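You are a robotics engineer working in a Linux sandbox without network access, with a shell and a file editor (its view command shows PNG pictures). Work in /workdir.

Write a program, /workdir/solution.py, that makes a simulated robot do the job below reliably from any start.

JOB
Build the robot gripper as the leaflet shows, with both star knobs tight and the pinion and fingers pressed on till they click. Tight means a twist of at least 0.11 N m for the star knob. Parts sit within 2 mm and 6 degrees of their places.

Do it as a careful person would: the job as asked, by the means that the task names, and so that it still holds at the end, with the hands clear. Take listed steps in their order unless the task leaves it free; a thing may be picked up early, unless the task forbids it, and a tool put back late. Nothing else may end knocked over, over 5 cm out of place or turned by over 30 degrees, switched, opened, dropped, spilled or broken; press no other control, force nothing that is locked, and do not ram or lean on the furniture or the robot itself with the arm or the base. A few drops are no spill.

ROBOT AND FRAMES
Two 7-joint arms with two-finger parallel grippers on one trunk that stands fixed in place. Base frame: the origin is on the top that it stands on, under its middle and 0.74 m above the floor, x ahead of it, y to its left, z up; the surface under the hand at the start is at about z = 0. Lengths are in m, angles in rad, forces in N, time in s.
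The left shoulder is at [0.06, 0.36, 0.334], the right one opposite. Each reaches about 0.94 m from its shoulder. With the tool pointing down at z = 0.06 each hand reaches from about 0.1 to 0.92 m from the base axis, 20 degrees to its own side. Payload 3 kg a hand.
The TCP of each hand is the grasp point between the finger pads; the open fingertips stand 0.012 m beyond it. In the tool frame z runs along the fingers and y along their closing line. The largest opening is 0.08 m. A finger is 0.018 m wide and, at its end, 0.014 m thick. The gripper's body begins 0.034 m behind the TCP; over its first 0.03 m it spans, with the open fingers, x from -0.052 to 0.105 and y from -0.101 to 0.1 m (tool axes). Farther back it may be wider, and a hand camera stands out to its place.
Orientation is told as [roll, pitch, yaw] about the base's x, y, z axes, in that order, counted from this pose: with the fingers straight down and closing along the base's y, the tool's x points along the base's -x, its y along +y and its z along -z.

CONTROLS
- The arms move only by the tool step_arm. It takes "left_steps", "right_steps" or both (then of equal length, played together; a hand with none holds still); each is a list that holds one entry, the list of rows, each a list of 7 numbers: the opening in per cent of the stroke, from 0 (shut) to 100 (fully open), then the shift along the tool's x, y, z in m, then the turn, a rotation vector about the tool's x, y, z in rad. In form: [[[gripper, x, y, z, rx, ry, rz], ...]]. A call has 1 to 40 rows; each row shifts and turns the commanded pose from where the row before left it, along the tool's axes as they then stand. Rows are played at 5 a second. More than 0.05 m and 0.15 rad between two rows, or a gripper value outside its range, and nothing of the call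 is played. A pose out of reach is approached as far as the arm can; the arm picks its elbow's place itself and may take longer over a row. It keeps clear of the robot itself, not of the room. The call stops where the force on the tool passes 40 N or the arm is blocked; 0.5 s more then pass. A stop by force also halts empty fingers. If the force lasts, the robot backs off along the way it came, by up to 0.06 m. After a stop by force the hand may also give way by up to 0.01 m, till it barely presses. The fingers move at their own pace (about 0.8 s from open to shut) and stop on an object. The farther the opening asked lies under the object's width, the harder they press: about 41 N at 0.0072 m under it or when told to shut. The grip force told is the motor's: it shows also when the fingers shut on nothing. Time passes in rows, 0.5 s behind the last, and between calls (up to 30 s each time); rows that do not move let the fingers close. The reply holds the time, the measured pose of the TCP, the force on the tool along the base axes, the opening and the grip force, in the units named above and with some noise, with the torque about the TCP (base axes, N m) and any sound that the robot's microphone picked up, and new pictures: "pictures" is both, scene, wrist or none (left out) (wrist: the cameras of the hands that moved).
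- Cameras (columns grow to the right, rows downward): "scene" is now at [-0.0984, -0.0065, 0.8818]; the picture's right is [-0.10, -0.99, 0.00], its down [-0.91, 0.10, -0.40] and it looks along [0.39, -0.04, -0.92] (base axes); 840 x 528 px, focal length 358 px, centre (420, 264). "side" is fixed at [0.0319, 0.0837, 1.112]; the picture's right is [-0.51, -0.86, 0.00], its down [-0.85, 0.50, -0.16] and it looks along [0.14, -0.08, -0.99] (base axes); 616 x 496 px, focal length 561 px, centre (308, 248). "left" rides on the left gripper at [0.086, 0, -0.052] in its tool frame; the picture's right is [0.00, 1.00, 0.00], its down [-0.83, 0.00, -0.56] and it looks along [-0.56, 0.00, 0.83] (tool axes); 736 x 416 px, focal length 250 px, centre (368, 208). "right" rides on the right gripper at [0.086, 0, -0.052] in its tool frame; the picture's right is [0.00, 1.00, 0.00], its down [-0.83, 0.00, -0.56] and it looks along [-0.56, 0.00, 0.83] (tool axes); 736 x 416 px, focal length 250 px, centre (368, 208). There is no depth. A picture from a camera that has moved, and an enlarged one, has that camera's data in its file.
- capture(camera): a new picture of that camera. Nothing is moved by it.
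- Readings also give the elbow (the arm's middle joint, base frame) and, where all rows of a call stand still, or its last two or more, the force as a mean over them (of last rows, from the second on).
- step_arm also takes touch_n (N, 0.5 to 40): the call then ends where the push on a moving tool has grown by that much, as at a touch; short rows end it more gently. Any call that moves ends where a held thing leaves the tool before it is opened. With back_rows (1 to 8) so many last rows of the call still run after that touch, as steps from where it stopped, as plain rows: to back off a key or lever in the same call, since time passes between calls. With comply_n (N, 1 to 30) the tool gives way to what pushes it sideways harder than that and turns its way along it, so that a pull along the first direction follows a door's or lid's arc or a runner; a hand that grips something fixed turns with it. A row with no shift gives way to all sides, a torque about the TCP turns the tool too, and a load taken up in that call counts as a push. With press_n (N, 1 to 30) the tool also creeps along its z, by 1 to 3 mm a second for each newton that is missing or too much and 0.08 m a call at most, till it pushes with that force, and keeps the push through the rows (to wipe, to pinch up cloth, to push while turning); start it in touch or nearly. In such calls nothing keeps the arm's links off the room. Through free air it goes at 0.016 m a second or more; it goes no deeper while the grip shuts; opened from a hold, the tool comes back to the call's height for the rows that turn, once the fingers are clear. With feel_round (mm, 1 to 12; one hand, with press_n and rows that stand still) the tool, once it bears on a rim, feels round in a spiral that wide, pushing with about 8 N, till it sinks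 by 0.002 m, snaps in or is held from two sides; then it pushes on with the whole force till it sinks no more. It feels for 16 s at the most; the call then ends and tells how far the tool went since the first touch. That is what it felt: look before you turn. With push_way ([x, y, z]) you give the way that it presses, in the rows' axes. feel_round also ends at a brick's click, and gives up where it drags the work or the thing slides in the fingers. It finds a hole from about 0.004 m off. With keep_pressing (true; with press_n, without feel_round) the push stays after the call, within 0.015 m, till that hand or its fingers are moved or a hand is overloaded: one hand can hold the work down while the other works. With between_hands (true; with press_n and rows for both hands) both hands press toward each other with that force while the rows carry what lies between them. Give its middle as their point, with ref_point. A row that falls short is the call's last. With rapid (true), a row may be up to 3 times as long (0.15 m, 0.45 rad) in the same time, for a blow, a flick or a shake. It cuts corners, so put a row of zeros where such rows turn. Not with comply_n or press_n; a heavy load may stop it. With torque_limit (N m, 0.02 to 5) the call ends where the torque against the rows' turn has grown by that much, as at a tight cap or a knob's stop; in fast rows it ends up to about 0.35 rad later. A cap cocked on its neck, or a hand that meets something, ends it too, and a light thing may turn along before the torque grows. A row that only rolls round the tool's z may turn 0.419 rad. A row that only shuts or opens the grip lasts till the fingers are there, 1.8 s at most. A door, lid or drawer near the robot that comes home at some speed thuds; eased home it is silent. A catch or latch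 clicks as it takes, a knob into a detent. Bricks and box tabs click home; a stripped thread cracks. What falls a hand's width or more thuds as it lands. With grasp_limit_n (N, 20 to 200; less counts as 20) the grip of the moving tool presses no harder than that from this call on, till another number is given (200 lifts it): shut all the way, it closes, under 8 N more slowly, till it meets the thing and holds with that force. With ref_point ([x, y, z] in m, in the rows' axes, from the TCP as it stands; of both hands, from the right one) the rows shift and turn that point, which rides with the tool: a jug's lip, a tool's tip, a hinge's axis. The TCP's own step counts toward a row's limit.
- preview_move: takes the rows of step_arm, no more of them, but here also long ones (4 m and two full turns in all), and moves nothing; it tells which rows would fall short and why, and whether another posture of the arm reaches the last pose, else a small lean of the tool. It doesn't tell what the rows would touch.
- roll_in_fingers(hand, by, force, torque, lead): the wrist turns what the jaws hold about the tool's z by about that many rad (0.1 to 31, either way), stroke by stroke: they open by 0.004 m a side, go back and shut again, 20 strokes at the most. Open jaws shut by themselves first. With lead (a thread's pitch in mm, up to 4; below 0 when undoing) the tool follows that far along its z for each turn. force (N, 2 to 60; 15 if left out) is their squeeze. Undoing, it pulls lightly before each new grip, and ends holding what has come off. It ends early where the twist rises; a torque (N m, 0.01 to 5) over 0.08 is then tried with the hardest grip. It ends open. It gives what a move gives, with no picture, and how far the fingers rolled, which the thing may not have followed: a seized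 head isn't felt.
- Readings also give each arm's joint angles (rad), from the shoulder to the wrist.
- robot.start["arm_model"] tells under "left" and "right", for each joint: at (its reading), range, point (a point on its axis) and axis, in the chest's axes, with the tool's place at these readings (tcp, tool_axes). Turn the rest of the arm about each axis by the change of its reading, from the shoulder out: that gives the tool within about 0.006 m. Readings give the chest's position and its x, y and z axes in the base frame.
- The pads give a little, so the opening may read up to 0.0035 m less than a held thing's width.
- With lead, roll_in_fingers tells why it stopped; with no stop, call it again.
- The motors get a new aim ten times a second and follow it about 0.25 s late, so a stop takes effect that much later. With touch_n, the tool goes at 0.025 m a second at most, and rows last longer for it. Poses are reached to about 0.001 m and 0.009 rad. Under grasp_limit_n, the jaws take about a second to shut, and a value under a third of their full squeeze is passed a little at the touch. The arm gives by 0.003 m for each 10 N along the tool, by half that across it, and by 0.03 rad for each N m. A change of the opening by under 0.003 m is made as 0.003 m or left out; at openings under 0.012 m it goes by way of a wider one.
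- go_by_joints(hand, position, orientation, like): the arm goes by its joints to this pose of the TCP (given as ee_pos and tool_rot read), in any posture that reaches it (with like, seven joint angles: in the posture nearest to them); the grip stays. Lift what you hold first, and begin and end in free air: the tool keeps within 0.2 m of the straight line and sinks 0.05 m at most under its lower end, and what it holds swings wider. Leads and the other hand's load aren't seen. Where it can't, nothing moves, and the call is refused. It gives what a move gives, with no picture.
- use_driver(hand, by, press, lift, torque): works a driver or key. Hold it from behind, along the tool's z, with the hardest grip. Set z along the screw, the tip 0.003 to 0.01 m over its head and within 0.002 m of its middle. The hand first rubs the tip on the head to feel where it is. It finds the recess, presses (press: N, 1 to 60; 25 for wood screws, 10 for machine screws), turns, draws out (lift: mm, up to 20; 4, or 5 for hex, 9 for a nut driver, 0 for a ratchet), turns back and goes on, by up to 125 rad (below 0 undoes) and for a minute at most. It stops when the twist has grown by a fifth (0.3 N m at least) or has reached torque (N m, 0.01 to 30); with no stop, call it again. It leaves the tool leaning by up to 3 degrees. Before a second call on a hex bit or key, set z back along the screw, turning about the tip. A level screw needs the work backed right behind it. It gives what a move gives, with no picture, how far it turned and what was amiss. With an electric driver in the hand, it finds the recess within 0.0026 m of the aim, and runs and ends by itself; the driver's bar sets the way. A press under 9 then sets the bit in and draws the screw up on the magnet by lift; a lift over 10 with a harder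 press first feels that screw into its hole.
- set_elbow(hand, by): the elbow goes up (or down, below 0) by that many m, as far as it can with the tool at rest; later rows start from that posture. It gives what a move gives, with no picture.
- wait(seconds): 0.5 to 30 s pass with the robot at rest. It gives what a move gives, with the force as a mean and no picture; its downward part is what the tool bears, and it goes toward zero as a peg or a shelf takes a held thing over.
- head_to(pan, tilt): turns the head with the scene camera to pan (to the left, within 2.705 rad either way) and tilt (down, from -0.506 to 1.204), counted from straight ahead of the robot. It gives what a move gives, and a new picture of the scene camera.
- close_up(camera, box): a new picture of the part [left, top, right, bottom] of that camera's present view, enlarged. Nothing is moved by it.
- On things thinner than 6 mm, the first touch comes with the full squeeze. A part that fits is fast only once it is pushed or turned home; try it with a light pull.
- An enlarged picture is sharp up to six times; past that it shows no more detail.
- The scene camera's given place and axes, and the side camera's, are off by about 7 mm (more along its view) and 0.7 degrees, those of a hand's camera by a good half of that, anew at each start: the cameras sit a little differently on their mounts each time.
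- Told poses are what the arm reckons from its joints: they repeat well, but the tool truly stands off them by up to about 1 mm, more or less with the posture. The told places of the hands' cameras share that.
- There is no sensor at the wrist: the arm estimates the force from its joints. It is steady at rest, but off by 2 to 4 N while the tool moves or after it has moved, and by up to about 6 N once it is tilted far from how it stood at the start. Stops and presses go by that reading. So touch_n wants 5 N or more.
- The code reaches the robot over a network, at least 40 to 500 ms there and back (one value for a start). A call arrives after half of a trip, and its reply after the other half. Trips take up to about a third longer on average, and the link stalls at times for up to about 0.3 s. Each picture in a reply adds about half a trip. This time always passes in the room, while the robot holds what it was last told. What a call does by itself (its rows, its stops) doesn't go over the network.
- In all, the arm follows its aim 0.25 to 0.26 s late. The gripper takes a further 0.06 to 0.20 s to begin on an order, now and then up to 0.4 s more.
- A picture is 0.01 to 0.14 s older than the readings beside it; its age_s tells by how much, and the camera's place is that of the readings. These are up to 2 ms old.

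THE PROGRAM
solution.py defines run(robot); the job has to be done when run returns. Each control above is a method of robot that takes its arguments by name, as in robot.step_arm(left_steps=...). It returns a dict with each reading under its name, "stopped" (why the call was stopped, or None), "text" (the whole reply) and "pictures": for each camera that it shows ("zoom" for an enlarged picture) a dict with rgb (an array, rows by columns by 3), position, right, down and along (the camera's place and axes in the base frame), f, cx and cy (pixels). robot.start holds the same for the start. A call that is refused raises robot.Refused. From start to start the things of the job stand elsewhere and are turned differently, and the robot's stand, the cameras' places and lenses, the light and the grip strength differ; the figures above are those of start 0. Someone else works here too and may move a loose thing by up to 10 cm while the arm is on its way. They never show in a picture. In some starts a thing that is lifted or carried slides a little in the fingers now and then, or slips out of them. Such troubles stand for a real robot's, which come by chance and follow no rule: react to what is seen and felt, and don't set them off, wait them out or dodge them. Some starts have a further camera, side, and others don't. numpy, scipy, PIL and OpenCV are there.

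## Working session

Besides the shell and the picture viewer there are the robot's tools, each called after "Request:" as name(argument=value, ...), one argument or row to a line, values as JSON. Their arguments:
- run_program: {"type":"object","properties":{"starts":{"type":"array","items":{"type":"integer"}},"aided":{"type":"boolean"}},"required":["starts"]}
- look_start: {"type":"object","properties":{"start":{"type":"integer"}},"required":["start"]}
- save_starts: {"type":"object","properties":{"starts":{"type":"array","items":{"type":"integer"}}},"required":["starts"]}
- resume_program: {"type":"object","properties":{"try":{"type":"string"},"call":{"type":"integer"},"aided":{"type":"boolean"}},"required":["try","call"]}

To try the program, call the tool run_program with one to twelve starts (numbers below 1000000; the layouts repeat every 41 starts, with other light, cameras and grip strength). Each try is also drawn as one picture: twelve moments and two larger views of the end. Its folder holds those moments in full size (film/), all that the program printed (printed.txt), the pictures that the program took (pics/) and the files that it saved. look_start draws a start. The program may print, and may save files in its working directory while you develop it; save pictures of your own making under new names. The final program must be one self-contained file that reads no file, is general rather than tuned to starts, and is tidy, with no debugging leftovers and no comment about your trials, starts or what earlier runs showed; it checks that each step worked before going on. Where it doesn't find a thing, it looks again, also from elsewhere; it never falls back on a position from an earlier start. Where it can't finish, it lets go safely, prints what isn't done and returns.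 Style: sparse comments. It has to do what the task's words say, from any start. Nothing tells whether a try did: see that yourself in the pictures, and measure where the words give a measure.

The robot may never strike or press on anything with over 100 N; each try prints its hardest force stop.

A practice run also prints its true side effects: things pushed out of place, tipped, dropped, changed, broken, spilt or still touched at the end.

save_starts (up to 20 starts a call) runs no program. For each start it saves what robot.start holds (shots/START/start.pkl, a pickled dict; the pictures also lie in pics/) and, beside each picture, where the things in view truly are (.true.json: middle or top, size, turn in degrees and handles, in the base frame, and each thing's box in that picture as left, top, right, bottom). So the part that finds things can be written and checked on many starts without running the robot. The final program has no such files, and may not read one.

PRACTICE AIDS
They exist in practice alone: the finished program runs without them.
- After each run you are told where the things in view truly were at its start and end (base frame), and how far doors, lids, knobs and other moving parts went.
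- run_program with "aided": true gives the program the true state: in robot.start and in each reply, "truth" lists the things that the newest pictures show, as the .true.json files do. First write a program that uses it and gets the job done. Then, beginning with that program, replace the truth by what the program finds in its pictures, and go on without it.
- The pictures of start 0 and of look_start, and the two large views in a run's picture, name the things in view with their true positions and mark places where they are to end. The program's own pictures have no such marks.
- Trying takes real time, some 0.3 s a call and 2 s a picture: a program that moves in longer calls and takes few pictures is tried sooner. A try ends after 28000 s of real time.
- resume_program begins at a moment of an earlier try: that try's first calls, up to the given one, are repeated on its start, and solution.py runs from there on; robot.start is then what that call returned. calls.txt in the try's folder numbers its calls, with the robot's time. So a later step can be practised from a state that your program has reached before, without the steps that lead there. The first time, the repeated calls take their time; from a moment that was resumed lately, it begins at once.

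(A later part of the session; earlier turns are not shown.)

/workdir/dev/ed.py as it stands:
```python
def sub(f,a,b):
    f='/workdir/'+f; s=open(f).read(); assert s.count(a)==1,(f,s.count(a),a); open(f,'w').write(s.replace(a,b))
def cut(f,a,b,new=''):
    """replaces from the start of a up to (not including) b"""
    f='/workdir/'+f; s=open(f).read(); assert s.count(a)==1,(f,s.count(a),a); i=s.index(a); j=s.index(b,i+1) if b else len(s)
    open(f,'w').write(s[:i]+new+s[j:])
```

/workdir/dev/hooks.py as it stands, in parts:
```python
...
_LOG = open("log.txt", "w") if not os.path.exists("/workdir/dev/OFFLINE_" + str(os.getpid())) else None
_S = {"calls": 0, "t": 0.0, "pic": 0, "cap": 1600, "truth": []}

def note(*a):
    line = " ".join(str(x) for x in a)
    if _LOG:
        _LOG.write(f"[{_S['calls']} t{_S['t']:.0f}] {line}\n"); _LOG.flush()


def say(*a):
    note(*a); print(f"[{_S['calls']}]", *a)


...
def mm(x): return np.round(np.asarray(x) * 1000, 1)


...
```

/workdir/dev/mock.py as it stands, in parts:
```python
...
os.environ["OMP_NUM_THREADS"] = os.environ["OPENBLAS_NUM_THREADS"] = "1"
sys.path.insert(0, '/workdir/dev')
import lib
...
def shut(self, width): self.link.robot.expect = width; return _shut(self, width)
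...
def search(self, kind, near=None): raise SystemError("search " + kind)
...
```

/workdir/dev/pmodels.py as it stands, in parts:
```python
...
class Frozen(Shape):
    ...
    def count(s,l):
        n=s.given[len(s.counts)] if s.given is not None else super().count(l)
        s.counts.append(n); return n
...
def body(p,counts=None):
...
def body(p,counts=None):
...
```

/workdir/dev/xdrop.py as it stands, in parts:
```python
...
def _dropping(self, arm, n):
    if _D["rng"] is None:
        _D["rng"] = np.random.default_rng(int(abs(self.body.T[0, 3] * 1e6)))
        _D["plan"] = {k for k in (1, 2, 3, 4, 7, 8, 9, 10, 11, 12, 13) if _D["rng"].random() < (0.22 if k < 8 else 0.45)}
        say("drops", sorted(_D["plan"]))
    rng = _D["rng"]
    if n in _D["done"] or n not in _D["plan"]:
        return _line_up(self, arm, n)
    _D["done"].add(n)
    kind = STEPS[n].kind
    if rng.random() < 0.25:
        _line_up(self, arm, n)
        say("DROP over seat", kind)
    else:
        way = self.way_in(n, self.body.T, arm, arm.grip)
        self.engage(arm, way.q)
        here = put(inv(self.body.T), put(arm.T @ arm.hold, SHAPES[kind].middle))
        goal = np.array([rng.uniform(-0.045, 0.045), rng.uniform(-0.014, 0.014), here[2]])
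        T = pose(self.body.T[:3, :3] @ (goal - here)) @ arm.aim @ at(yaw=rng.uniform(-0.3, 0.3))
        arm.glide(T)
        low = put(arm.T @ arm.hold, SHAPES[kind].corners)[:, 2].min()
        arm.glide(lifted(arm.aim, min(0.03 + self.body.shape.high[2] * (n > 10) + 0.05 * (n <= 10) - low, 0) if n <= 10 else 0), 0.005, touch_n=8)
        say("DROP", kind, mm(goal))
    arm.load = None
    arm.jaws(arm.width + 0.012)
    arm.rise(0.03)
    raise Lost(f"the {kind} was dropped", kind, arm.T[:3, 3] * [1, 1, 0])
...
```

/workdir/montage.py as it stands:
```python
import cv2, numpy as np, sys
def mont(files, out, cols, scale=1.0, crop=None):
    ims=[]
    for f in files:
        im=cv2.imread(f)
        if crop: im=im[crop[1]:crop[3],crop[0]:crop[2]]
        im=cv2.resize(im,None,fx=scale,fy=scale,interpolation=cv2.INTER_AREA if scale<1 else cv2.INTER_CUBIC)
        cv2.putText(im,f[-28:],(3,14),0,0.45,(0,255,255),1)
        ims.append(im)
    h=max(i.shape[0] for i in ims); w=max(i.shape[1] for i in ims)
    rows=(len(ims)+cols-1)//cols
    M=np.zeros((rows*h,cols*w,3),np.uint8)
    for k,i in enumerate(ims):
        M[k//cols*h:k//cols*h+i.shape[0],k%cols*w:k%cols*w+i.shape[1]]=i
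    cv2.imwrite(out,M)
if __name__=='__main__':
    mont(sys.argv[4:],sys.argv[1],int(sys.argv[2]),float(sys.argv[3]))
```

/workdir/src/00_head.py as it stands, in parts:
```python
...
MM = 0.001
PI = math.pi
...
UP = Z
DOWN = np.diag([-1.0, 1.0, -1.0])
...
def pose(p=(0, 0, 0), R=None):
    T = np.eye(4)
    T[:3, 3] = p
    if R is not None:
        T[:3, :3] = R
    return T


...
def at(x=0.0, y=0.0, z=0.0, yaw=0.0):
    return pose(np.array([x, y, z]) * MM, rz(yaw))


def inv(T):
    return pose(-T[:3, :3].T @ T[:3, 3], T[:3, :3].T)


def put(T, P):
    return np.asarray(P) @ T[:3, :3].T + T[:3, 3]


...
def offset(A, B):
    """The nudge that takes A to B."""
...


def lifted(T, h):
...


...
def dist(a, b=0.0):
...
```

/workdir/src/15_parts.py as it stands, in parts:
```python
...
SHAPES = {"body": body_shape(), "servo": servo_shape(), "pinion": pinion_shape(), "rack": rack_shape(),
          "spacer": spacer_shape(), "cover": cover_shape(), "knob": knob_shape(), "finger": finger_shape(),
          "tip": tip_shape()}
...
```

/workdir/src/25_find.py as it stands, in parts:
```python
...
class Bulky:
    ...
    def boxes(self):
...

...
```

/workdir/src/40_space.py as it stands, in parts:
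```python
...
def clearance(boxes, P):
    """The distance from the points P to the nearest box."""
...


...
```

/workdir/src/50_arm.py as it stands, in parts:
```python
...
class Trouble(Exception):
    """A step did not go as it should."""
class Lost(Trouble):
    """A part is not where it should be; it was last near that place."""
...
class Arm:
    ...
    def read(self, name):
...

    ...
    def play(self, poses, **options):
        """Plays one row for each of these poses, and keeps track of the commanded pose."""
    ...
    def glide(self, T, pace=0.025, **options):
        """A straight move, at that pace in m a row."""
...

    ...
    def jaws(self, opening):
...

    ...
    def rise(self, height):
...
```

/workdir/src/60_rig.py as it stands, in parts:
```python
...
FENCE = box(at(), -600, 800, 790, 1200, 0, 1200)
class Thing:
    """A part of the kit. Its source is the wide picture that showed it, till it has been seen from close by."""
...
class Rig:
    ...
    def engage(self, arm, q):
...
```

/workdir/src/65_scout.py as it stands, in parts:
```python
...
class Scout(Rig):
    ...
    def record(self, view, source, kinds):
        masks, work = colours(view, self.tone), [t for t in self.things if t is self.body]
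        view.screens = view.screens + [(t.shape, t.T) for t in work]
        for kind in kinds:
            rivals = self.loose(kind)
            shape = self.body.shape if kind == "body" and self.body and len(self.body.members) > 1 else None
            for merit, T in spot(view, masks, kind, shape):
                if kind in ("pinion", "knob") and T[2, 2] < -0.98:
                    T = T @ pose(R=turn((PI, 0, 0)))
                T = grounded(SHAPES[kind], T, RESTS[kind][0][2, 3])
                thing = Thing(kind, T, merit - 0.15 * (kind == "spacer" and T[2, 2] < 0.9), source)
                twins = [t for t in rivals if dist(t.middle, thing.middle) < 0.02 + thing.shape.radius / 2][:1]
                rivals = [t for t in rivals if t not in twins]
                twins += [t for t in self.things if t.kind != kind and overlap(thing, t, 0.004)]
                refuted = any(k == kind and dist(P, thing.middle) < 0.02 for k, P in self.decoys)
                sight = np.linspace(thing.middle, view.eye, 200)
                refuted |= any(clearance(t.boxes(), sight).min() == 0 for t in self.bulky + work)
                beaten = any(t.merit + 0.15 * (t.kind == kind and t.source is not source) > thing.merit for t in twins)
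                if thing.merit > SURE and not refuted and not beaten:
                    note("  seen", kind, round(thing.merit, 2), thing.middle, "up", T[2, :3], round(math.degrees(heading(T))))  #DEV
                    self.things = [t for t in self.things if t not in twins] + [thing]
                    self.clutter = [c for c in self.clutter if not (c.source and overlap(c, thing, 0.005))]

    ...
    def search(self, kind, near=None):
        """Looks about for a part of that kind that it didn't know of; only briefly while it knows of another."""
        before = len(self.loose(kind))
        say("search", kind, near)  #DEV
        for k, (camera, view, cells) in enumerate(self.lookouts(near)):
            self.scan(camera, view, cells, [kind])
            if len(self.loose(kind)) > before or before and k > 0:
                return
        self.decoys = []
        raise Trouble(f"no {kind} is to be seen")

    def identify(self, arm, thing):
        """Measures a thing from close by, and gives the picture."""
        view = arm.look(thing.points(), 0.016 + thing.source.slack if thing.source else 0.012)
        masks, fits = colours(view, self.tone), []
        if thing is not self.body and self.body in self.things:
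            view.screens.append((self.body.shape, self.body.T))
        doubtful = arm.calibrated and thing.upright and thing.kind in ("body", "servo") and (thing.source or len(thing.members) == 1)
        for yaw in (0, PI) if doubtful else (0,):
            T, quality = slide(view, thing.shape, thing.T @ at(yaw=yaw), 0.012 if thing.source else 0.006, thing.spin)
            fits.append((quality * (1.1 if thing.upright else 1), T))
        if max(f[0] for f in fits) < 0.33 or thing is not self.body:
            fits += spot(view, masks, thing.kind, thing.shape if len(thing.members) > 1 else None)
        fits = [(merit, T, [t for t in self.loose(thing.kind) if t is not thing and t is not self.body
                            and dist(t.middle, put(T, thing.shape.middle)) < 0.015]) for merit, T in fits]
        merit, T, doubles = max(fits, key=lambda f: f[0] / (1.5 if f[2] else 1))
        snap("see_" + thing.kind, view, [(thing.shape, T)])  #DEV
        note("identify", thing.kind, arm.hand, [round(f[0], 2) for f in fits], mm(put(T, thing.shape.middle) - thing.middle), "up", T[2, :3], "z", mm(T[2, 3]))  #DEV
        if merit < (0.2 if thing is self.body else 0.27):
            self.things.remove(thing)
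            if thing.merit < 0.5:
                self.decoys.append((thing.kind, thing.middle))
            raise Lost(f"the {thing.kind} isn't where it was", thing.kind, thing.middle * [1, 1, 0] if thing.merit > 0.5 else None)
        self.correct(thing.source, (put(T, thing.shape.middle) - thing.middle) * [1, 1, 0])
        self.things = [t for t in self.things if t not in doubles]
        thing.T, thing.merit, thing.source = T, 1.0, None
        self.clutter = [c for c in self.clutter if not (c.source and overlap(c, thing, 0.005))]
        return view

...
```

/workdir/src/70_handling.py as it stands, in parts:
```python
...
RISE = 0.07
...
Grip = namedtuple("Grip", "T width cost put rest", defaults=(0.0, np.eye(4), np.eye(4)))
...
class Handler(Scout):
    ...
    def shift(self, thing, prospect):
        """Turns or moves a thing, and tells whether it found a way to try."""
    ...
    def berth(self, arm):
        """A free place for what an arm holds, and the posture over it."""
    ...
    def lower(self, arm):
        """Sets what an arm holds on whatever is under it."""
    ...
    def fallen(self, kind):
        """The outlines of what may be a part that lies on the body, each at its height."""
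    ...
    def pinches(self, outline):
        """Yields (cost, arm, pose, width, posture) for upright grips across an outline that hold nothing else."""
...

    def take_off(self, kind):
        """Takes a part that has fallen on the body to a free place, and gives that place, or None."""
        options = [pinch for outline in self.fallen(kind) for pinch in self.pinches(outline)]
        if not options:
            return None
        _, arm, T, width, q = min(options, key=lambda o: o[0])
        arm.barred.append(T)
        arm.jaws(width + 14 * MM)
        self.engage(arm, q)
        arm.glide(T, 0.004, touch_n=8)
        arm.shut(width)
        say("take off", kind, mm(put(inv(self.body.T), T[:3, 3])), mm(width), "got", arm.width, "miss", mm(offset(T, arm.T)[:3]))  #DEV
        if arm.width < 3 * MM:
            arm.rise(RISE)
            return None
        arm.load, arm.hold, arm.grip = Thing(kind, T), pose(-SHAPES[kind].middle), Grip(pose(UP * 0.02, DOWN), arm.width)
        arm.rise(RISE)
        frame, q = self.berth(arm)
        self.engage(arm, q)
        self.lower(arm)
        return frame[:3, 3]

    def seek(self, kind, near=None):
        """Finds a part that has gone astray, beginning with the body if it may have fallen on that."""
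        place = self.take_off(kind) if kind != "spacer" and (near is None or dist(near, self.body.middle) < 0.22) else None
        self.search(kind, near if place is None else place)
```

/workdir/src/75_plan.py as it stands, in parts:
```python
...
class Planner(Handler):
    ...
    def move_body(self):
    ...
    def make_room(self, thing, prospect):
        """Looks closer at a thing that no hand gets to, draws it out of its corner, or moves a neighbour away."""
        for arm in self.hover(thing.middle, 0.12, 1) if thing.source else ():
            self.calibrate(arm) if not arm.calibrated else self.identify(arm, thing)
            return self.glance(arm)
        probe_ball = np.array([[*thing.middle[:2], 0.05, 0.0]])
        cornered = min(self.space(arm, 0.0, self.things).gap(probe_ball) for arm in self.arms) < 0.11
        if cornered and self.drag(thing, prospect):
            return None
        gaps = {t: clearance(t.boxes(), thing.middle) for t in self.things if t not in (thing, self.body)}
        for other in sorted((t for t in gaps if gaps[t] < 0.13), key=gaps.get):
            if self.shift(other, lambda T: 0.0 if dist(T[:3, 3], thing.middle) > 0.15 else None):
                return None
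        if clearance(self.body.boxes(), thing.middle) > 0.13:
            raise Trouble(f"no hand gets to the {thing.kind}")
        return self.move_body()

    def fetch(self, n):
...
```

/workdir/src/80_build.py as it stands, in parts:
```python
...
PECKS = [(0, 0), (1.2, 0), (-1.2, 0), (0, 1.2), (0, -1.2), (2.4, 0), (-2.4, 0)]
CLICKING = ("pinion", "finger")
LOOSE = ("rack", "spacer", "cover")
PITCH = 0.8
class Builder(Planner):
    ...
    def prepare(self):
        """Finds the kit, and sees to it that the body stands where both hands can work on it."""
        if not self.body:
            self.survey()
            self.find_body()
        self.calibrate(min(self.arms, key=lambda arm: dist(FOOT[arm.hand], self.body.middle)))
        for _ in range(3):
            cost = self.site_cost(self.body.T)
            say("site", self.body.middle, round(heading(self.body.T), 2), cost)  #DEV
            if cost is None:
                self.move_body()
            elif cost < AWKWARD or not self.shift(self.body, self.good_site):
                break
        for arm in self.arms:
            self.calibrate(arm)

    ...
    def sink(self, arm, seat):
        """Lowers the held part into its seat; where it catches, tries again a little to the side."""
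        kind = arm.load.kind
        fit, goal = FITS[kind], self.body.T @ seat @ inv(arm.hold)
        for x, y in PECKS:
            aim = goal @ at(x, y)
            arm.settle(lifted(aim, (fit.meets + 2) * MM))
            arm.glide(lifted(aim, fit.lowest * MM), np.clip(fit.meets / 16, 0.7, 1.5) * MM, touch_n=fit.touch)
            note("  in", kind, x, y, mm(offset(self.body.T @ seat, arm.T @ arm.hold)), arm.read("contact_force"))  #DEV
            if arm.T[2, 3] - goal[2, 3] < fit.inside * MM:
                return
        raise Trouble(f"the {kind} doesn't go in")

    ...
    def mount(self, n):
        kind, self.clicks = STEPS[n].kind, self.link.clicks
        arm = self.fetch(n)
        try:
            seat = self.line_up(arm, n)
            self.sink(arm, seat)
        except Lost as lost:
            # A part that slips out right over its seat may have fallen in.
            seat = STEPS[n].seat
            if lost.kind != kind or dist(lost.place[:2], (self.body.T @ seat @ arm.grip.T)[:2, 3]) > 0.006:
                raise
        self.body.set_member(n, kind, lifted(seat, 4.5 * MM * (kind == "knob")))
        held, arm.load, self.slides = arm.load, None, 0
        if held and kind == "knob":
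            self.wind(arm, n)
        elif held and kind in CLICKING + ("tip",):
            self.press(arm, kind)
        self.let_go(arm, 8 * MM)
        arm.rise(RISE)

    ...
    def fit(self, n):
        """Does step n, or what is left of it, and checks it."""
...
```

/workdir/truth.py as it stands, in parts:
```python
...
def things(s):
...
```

Request:
resume_program(
  try="032_start58",
  call=131,
  aided=true,
)

```text
start 58: the program crashed; ended at 360 s after 66 calls; force stops 0; side effects: gr pinion is still touched; picture: runs/033_start58/film.png
truly, at the start (base frame, m): gripper body middle [0.263, -0.423, 0.03], turned -69.0 degrees; servo middle [0.121, 0.017, 0.021], turned 67.0 degrees; slotted cover middle [0.426, -0.324, 0.015], turned -90.0 degrees; toothed rack middle [0.416, -0.079, 0.018], turned 29.0 degrees; spacer middle [0.358, -0.224, 0.009], turned 150.0 degrees; finger tip middle [0.192, -0.046, 0.014], turned 168.0 degrees; toothed rack middle [0.291, -0.211, 0.018], turned -42.0 degrees; spacer middle [0.432, 0.072, 0.009], turned -147.0 degrees; pinion middle [0.18, 0.039, 0.004], turned 86.0 degrees; star knob middle [0.294, -0.133, 0.007], turned -116.0 degrees; gripper finger middle [0.365, -0.463, 0.007], turned -102.0 degrees; star knob middle [0.379, -0.17, 0.007], turned -60.0 degrees; gripper finger middle [0.298, -0.307, 0.007], turned -163.0 degrees; leaflet middle [0.615, -0.124, 0.133], turned -91.0 degrees; carton of orange filament middle [0.46, -0.626, 0.105], turned -85.0 degrees; carton of grey filament middle [0.46, -0.62, 0.035], turned -92.0 degrees
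truly, at the end (base frame, m): gripper body middle [0.299, 0.02, 0.03], turned 90.0 degrees; servo middle [0.299, 0.01, 0.085], turned 90.0 degrees; slotted cover middle [0.426, -0.324, 0.015], turned -90.0 degrees; toothed rack middle [0.416, -0.079, 0.018], turned 29.0 degrees; spacer middle [0.358, -0.224, 0.009], turned 150.0 degrees; finger tip middle [0.192, -0.046, 0.014], turned 168.0 degrees; toothed rack middle [0.291, -0.211, 0.018], turned -42.0 degrees; spacer middle [0.432, 0.072, 0.009], turned -147.0 degrees; finger tip middle [0.177, -0.462, 0.014], turned 91.0 degrees; pinion middle [0.299, 0.02, 0.104], turned 90.0 degrees; star knob middle [0.294, -0.133, 0.007], turned -116.0 degrees; gripper finger middle [0.365, -0.463, 0.007], turned -102.0 degrees; star knob middle [0.379, -0.17, 0.007], turned -60.0 degrees; gripper finger middle [0.298, -0.307, 0.007], turned -163.0 degrees; carton of orange filament middle [0.46, -0.626, 0.105], turned -85.0 degrees; leaflet middle [0.615, -0.124, 0.133], turned -91.0 degrees
[149] pinion 0 0 [ 0.   0.2 -5.6] W [-0.6  0.9 -2.5] t 4 
[152] pinion 0 0 [ 0.8 -0.3 -2.7] - [ 0.8 -0.3 -2.7] t 0 
[156] pinion 0 0 [-0.6 -0.1 -5.8] C [-0.2 -0.3 -2.3] t 2 
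[160] pinion 0.0 0.7 [ 0.1  0.3 -4.8] W [-0.3  0.6 -2.4] t 4 
[163] pinion -0.6 0.7 [-0.5  0.9 -2.7] - [-0.5  0.9 -2.7] t 0 
[167] pinion -0.3 -0.1 [-0.1  0.3 -5.1] C [-0.5  0.1 -1. ] t 3 heard: snap
[170] pinion 0.5 -0.1 [ 1.  -1.2 -0.9] - [ 1.  -1.2 -0.9] t 0 
[173] pinion 0.1 -0.8 [ 0.3 -0.5 -1. ] - [ 0.3 -0.5 -1. ] t 0 
[176] pinion 0.4 0.1 [ 0.3 -0.  -1.1] - [ 0.3 -0.  -1.1] t 0 
[179] pinion -0.3 0.5 [-0.6 -0.1 -1.2] - [-0.6 -0.1 -1.2] t 0 
[182] pinion -0.3 -0.1 [-0.5  0.1 -1. ] - [-0.5  0.1 -1. ] t 0 
[185] pinion -0.6 -0.2 [-0.1  0.3 -1. ] - [-0.1  0.3 -1. ] t 0 
[188] pinion -0.5 -0.4 [-0.5 -0.5 -1. ] - [-0.5 -0.5 -1. ] t 0 
[191] pinion 0.4 -0.4 [ 0.3 -0.1 -0.7] - [ 0.3 -0.1 -0.7] t 0 
[194] pinion -0.0 0.8 [-0.  -0.  -0.8] - [-0.  -0.  -0.8] t 0 
[197] body moved [-0.4 -0.2 -0.1  0.   0.   2.1]
Traceback (most recent call last):
  File "solution.py", line 2512, in run
    _run(robot)
    ~~~~^^^^^^^
  File "solution.py", line 2411, in run
    trouble = job.persist(step)
  File "solution.py", line 2374, in persist
    step()
    ~~~~^^
  File "solution.py", line 2273, in fit
    self.mount(n)
    ~~~~~~~~~~^^^
  File "solution.py", line 2200, in mount
    self.sink(arm, seat)
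    ~~~~~~~~~^^^^^^^^^^^
  File "solution.py", line 2543, in _sink
    raise SystemError("done")
SystemError: done
```

```bash
cd /workdir; cat > /tmp/e1.py <<'EOF'
import sys; sys.path.insert(0,'/workdir/dev')
from ed import *
sub('src/80_build.py','''        """Lowers the held part into its seat; where it catches, tries again a little to the side."""''','''        """Lowers the held part into its seat; where it catches, circles under a light push, then tries to the side."""''')
sub('src/80_build.py','''            if arm.T[2, 3] - goal[2, 3] < fit.inside * MM:
                return
''','''            if kind in PUSH_FITS and arm.T[2, 3] - goal[2, 3] > fit.inside * MM:
                arm.play([arm.aim @ at(*p) for p in SPIRAL], press_n=7)
                note("  spiral", kind, mm(offset(self.body.T @ seat, arm.T @ arm.hold)), arm.read("contact_force"))  #DEV
            if arm.T[2, 3] - goal[2, 3] < fit.inside * MM:
                return
''')
sub('src/80_build.py','''CLICKING = ("pinion", "finger")
''','''SPIRAL = [(r * math.cos(k * PI / 3), r * math.sin(k * PI / 3)) for k, r in enumerate([0, 0, *np.linspace(0.7, 1.5, 14), 0, 0])]
CLICKING = ("pinion", "finger")
PUSH_FITS = CLICKING + ("tip",)
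''')
sub('src/80_build.py','elif held and kind in CLICKING + ("tip",):','elif held and kind in PUSH_FITS:')
cut('src/70_handling.py','    def take_off(self, kind):',None,'''    def take_off(self, kind):
        """Takes a part that has fallen on the body to a free place, and gives that place, or None."""
        for _ in range(4):
            options = [pinch for outline in self.fallen(kind) for pinch in self.pinches(outline)]
            if not options:
                break
            _, arm, T, width, q = min(options, key=lambda o: o[0])
            arm.barred.append(T)
            arm.jaws(width + 14 * MM)
            self.engage(arm, q)
            if not arm.glide(T, 0.004, touch_n=8)["stopped"]:
                arm.glide(lifted(T, -4 * MM), 0.001, touch_n=6)
            arm.shut(width)
            say("take off", kind, mm(put(inv(self.body.T), T[:3, 3])), mm(width), "got", arm.width, "miss", mm(offset(T, arm.T)[:3]))  #DEV
            if arm.width > 3 * MM:
                arm.load, arm.hold = Thing(kind, T), pose(-SHAPES[kind].middle)
                arm.grip = Grip(pose(UP * 0.02, DOWN), arm.width)
            arm.rise(RISE)
            if arm.load:
                frame, q = self.berth(arm)
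                self.engage(arm, q)
                self.lower(arm)
                return frame[:3, 3]
        return None

    def seek(self, kind, near=None):
        """Finds a part that has gone astray, beginning with the body if it may have fallen on that."""
        place = self.take_off(kind) if kind != "spacer" and (near is None or dist(near, self.body.middle) < 0.22) else None
        self.search(kind, near if place is None else place)
''')
sub('src/75_plan.py','''        if clearance(self.body.boxes(), thing.middle) > 0.13:
            raise Trouble(f"no hand gets to the {thing.kind}")
        return self.move_body()
''','''        if clearance(self.body.boxes(), thing.middle) > 0.13 or not self.shift(self.body, self.site_cost):
            self.things.remove(thing)
            raise Lost(f"no hand gets to the {thing.kind}", thing.kind, thing.middle * [1, 1, 0])
        return None
''')
EOF
python /tmp/e1.py; grep -n "no hand gets\|shift body\|shift servo" runs/032_start60/log.txt | head; grep -E "DROP|take off|stray|sight|TROUBLE|search" runs/032_start57/log.txt | cut -c1-110 | tail -n +18 | head -24
```

```text
59:[25 t60]   shift body 270 217 9 [np.float64(3.3), np.float64(3.6), np.float64(5.7), np.float64(5.9), np.float64(5.0)]
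199:[109 t206]   shift servo 452 0 0 []
200:[109 t206] TROUBLE Trouble('no hand gets to the servo') 
201:[110 t206]   shift servo 452 0 0 []
202:[110 t206] TROUBLE Trouble('no hand gets to the servo') 
203:[111 t206]   shift servo 452 0 0 []
204:[111 t206] TROUBLE Trouble('no hand gets to the servo') 
205:[112 t206]   shift servo 452 0 0 []
206:[112 t206] TROUBLE Trouble('no hand gets to the servo') 
207:[113 t206]   shift servo 452 0 0 []
[42 t102]   stray 447 450 gap 103.8 [-64.9  -1.1 109. ]
[42 t102]   stray 447 329 gap 9.6 [-13.3 -17.   90. ]
[42 t102]   stray 447 182 gap 77.0 [  6.9 -16.3 109. ]
[42 t102]   stray 447 159 gap 40.1 [-21.7  -0.5 109. ]
[42 t102]   stray 447 119 gap 40.9 [-14.1   2.1 109. ]
[42 t102]   stray 447 96 gap 45.8 [ -6.7  -1.4 109. ]
[42 t102]   stray 186 87 gap 114.2 [ 32.2  -8.7 109. ]
[42 t102]   stray 186 450 gap 173.1 [-65.9   8.5 109. ]
[42 t102]   stray 186 329 gap 88.0 [  6.9  -8.2 109. ]
[42 t102]   stray 186 182 gap 4.4 [130.7 -18.8   4. ]
[42 t102]   stray 186 159 gap 102.1 [  9.   17.7 109. ]
[42 t102]   stray 186 119 gap 75.6 [ 27.1  24.8 109. ]
[42 t102]   stray 186 96 gap 33.3 [ 44.7  19.9 109. ]
[42 t102] search servo None
[62 t142] DROP servo [-33.7  -5.  102.6]
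[64 t145] TROUBLE Lost('the servo was dropped') 
[67 t148]   sight servo 0.58 [242, 174, 57, 78, 423, 141, 55, 172]
[69 t152]   sight servo 0.67 [478, 329, 100, 131, 94, 165, 173, 119, 102]
[69 t152]   stray 242 478 gap 191.2 [-53.7  20.8 108.7]
[69 t152]   stray 242 329 gap 121.3 [ 60.7 -17.3 108.7]
[69 t152]   stray 242 100 gap 103.7 [49.2 68.5  3.7]
[69 t152]   stray 242 131 gap 121.2 [ 71.3   9.5 108.7]
[69 t152]   stray 242 94 gap 107.9 [ 69.6  21.9 108.7]
[69 t152]   stray 242 165 gap 119.7 [ 22.7  38.5 107.7]
```

```bash
cd /workdir; lg(){ awk -v a=$2 -v b=$3 '{n=substr($1,2)+0} n>=a && n<=b' runs/$1/log.txt | grep -v "stops so far: [0-9]*, the hardest at [0-9]* N$" | cut -c1-200; }; lg 032_start60 73 109 | grep -v "stray\|swing\|rows" | head -30; grep -E "DROP|take off|sight|TROUBLE|search" runs/032_start57/log.txt | cut -c1-110 | tail -n +14 | head -12
```

```text
[73 t171]   sight servo 0.62 [3954, 1289, 270, 3036, 72]
[73 t171] search servo [0.409 0.167 0.   ]
[107 t206]   seen servo 0.39 [0.319 0.87  0.02 ] up [0. 0. 1.] 116
[109 t206]   shift servo 452 0 0 []
[109 t206] TROUBLE Trouble('no hand gets to the servo') 
[168 t338]   sight pinion 0.64 [261]
[168 t338] search pinion [ 0.379 -0.043  0.   ]
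[540 t1445] DROP finger [ 44.6   3.1 144.2]
[542 t1448] TROUBLE Lost('the finger was dropped') 
[545 t1451]   sight finger 0.53 [626, 88]
[547 t1456]   sight finger 0.47 [863, 77]
[547 t1456] search finger [ 0.336 -0.097  0.   ]
[643 t1615] TROUBLE Trouble("the finger doesn't go in") 
[676 t1667] TROUBLE Trouble("the finger doesn't go in") 
[709 t1718] TROUBLE Trouble("the finger doesn't go in") 
[742 t1769] TROUBLE Trouble("the finger doesn't go in") 
[775 t1820] TROUBLE Trouble("the finger doesn't go in") 
```

```bash
cd /workdir; cat > /tmp/e1.py <<'EOF'
import sys; sys.path.insert(0,'/workdir/dev')
from ed import *
sub('src/65_scout.py','''            self.things.remove(thing)
            if thing.merit < 0.5:
                self.decoys.append((thing.kind, thing.middle))
            raise Lost(f"the {thing.kind} isn't where it was", thing.kind, thing.middle * [1, 1, 0] if thing.merit > 0.5 else None)
''','''            raise self.forget(thing, f"the {thing.kind} isn't where it was")
''')
sub('src/65_scout.py','''    def identify(self, arm, thing):''','''    def forget(self, thing, why):
        """Gives up what is known of a thing; a doubtful one is not believed again at that place."""
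        self.things.remove(thing)
        self.decoys += [(thing.kind, thing.middle)] * bool(thing.merit < 0.5)
        return Lost(why, thing.kind, thing.middle * [1, 1, 0] if thing.merit > 0.5 else None)

    def identify(self, arm, thing):''')
sub('src/75_plan.py','''            self.things.remove(thing)
            raise Lost(f"no hand gets to the {thing.kind}", thing.kind, thing.middle * [1, 1, 0])
''','''            raise self.forget(thing, f"no hand gets to the {thing.kind}")
''')
sub('src/65_scout.py','''                refuted |= any(clearance(t.boxes(), sight).min() == 0 for t in self.bulky + work)
''','''                refuted |= clearance([FENCE] + [b for t in self.bulky + work for b in t.boxes()], sight).min() == 0
''')
EOF
python /tmp/e1.py; sed -i "s/^CASES=\[/CASES=[('032_start57',542),/" dev/t47.py; python dev/t47.py 2>&1 | cut -c1-250 | head -3; grep "^\[547.*stray" runs/032_start57/log.txt; python montage.py v/a.png 2 1 runs/032_start57/s054[57]_fallen_finger.jpg
```

```text
032_start57 finger [(array([43.2,  2.1, 82. ]), 0)] [(array([44.8,  5. , 75. ]), 216)]
032_start55 finger [(array([ 8.2, -2.8, 82.2]), 0), (array([30.4, -9.2, 83.2]), 0)] [(array([ 6.1, -5.3, 71.2]), 84)]
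032_start56 knob [(array([25.3,  1. , 63.2]), 90), (array([64.3, -0.9, 59.2]), 0)] [(array([25.6,  2.4, 68.2]), 140)]
[547 t1456]   stray 626 863 gap 1.9 [44.8  5.  75. ]
[547 t1456]   stray 626 77 gap 128.8 [ 29.6  15.4 110. ]
[547 t1456]   stray 88 863 gap 171.8 [ 42.6   5.9 110. ]
[547 t1456]   stray 88 77 gap 55.7 [141.3 264.9   5. ]
```

View /workdir/v/a.png

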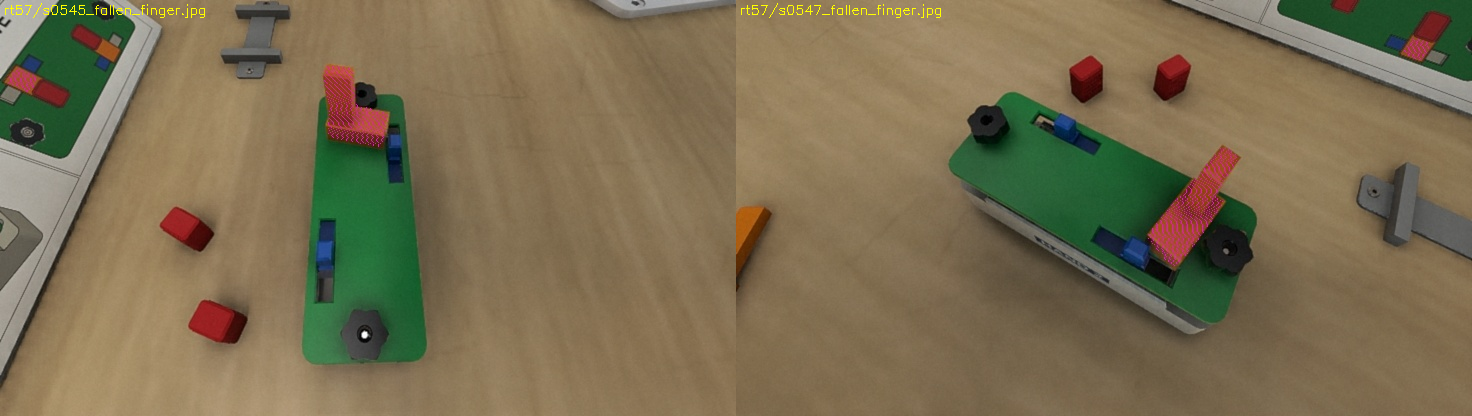

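```bash
cd /workdir; sed -i 's/(0.22 if k < 8 else 0.45)/(0.17 if k < 8 else 0.3)/' dev/xdrop.py; sed -i 's/"cap": 1600/"cap": 1300/' dev/hooks.py; sed -i 's/            say("take off"/            note("take off"/; s/        say("search"/        note("search"/' src/70_handling.py src/65_scout.py; sed -i 's/say("site"/note("site"/' src/80_build.py; sed -i 's/say("drops"/note("drops"/' dev/xdrop.py; cat >> dev/hooks.py <<'EOF'


_said = []
def say(*a):
    note(*a)
    line = " ".join(str(x) for x in a).replace("TROUBLE ", "").replace("Trouble", "").strip()
    if _said.count(line) < 2: print(f"[{_S['calls']}]", line)
    _said.append(line)
EOF
python dev/mock.py 9 2>&1 | cut -c1-400; python build.py dev/xdrop.py
```

```text
L9 calls 377 t 675 short 0 cpu 51 | shift body True  [0.24 0.06] 31s | shift finger True up [ 0.37 -0.1 ] 5s | shift finger True up [ 0.24 -0.15] 5s | The gripper is built.
2554 lines
```

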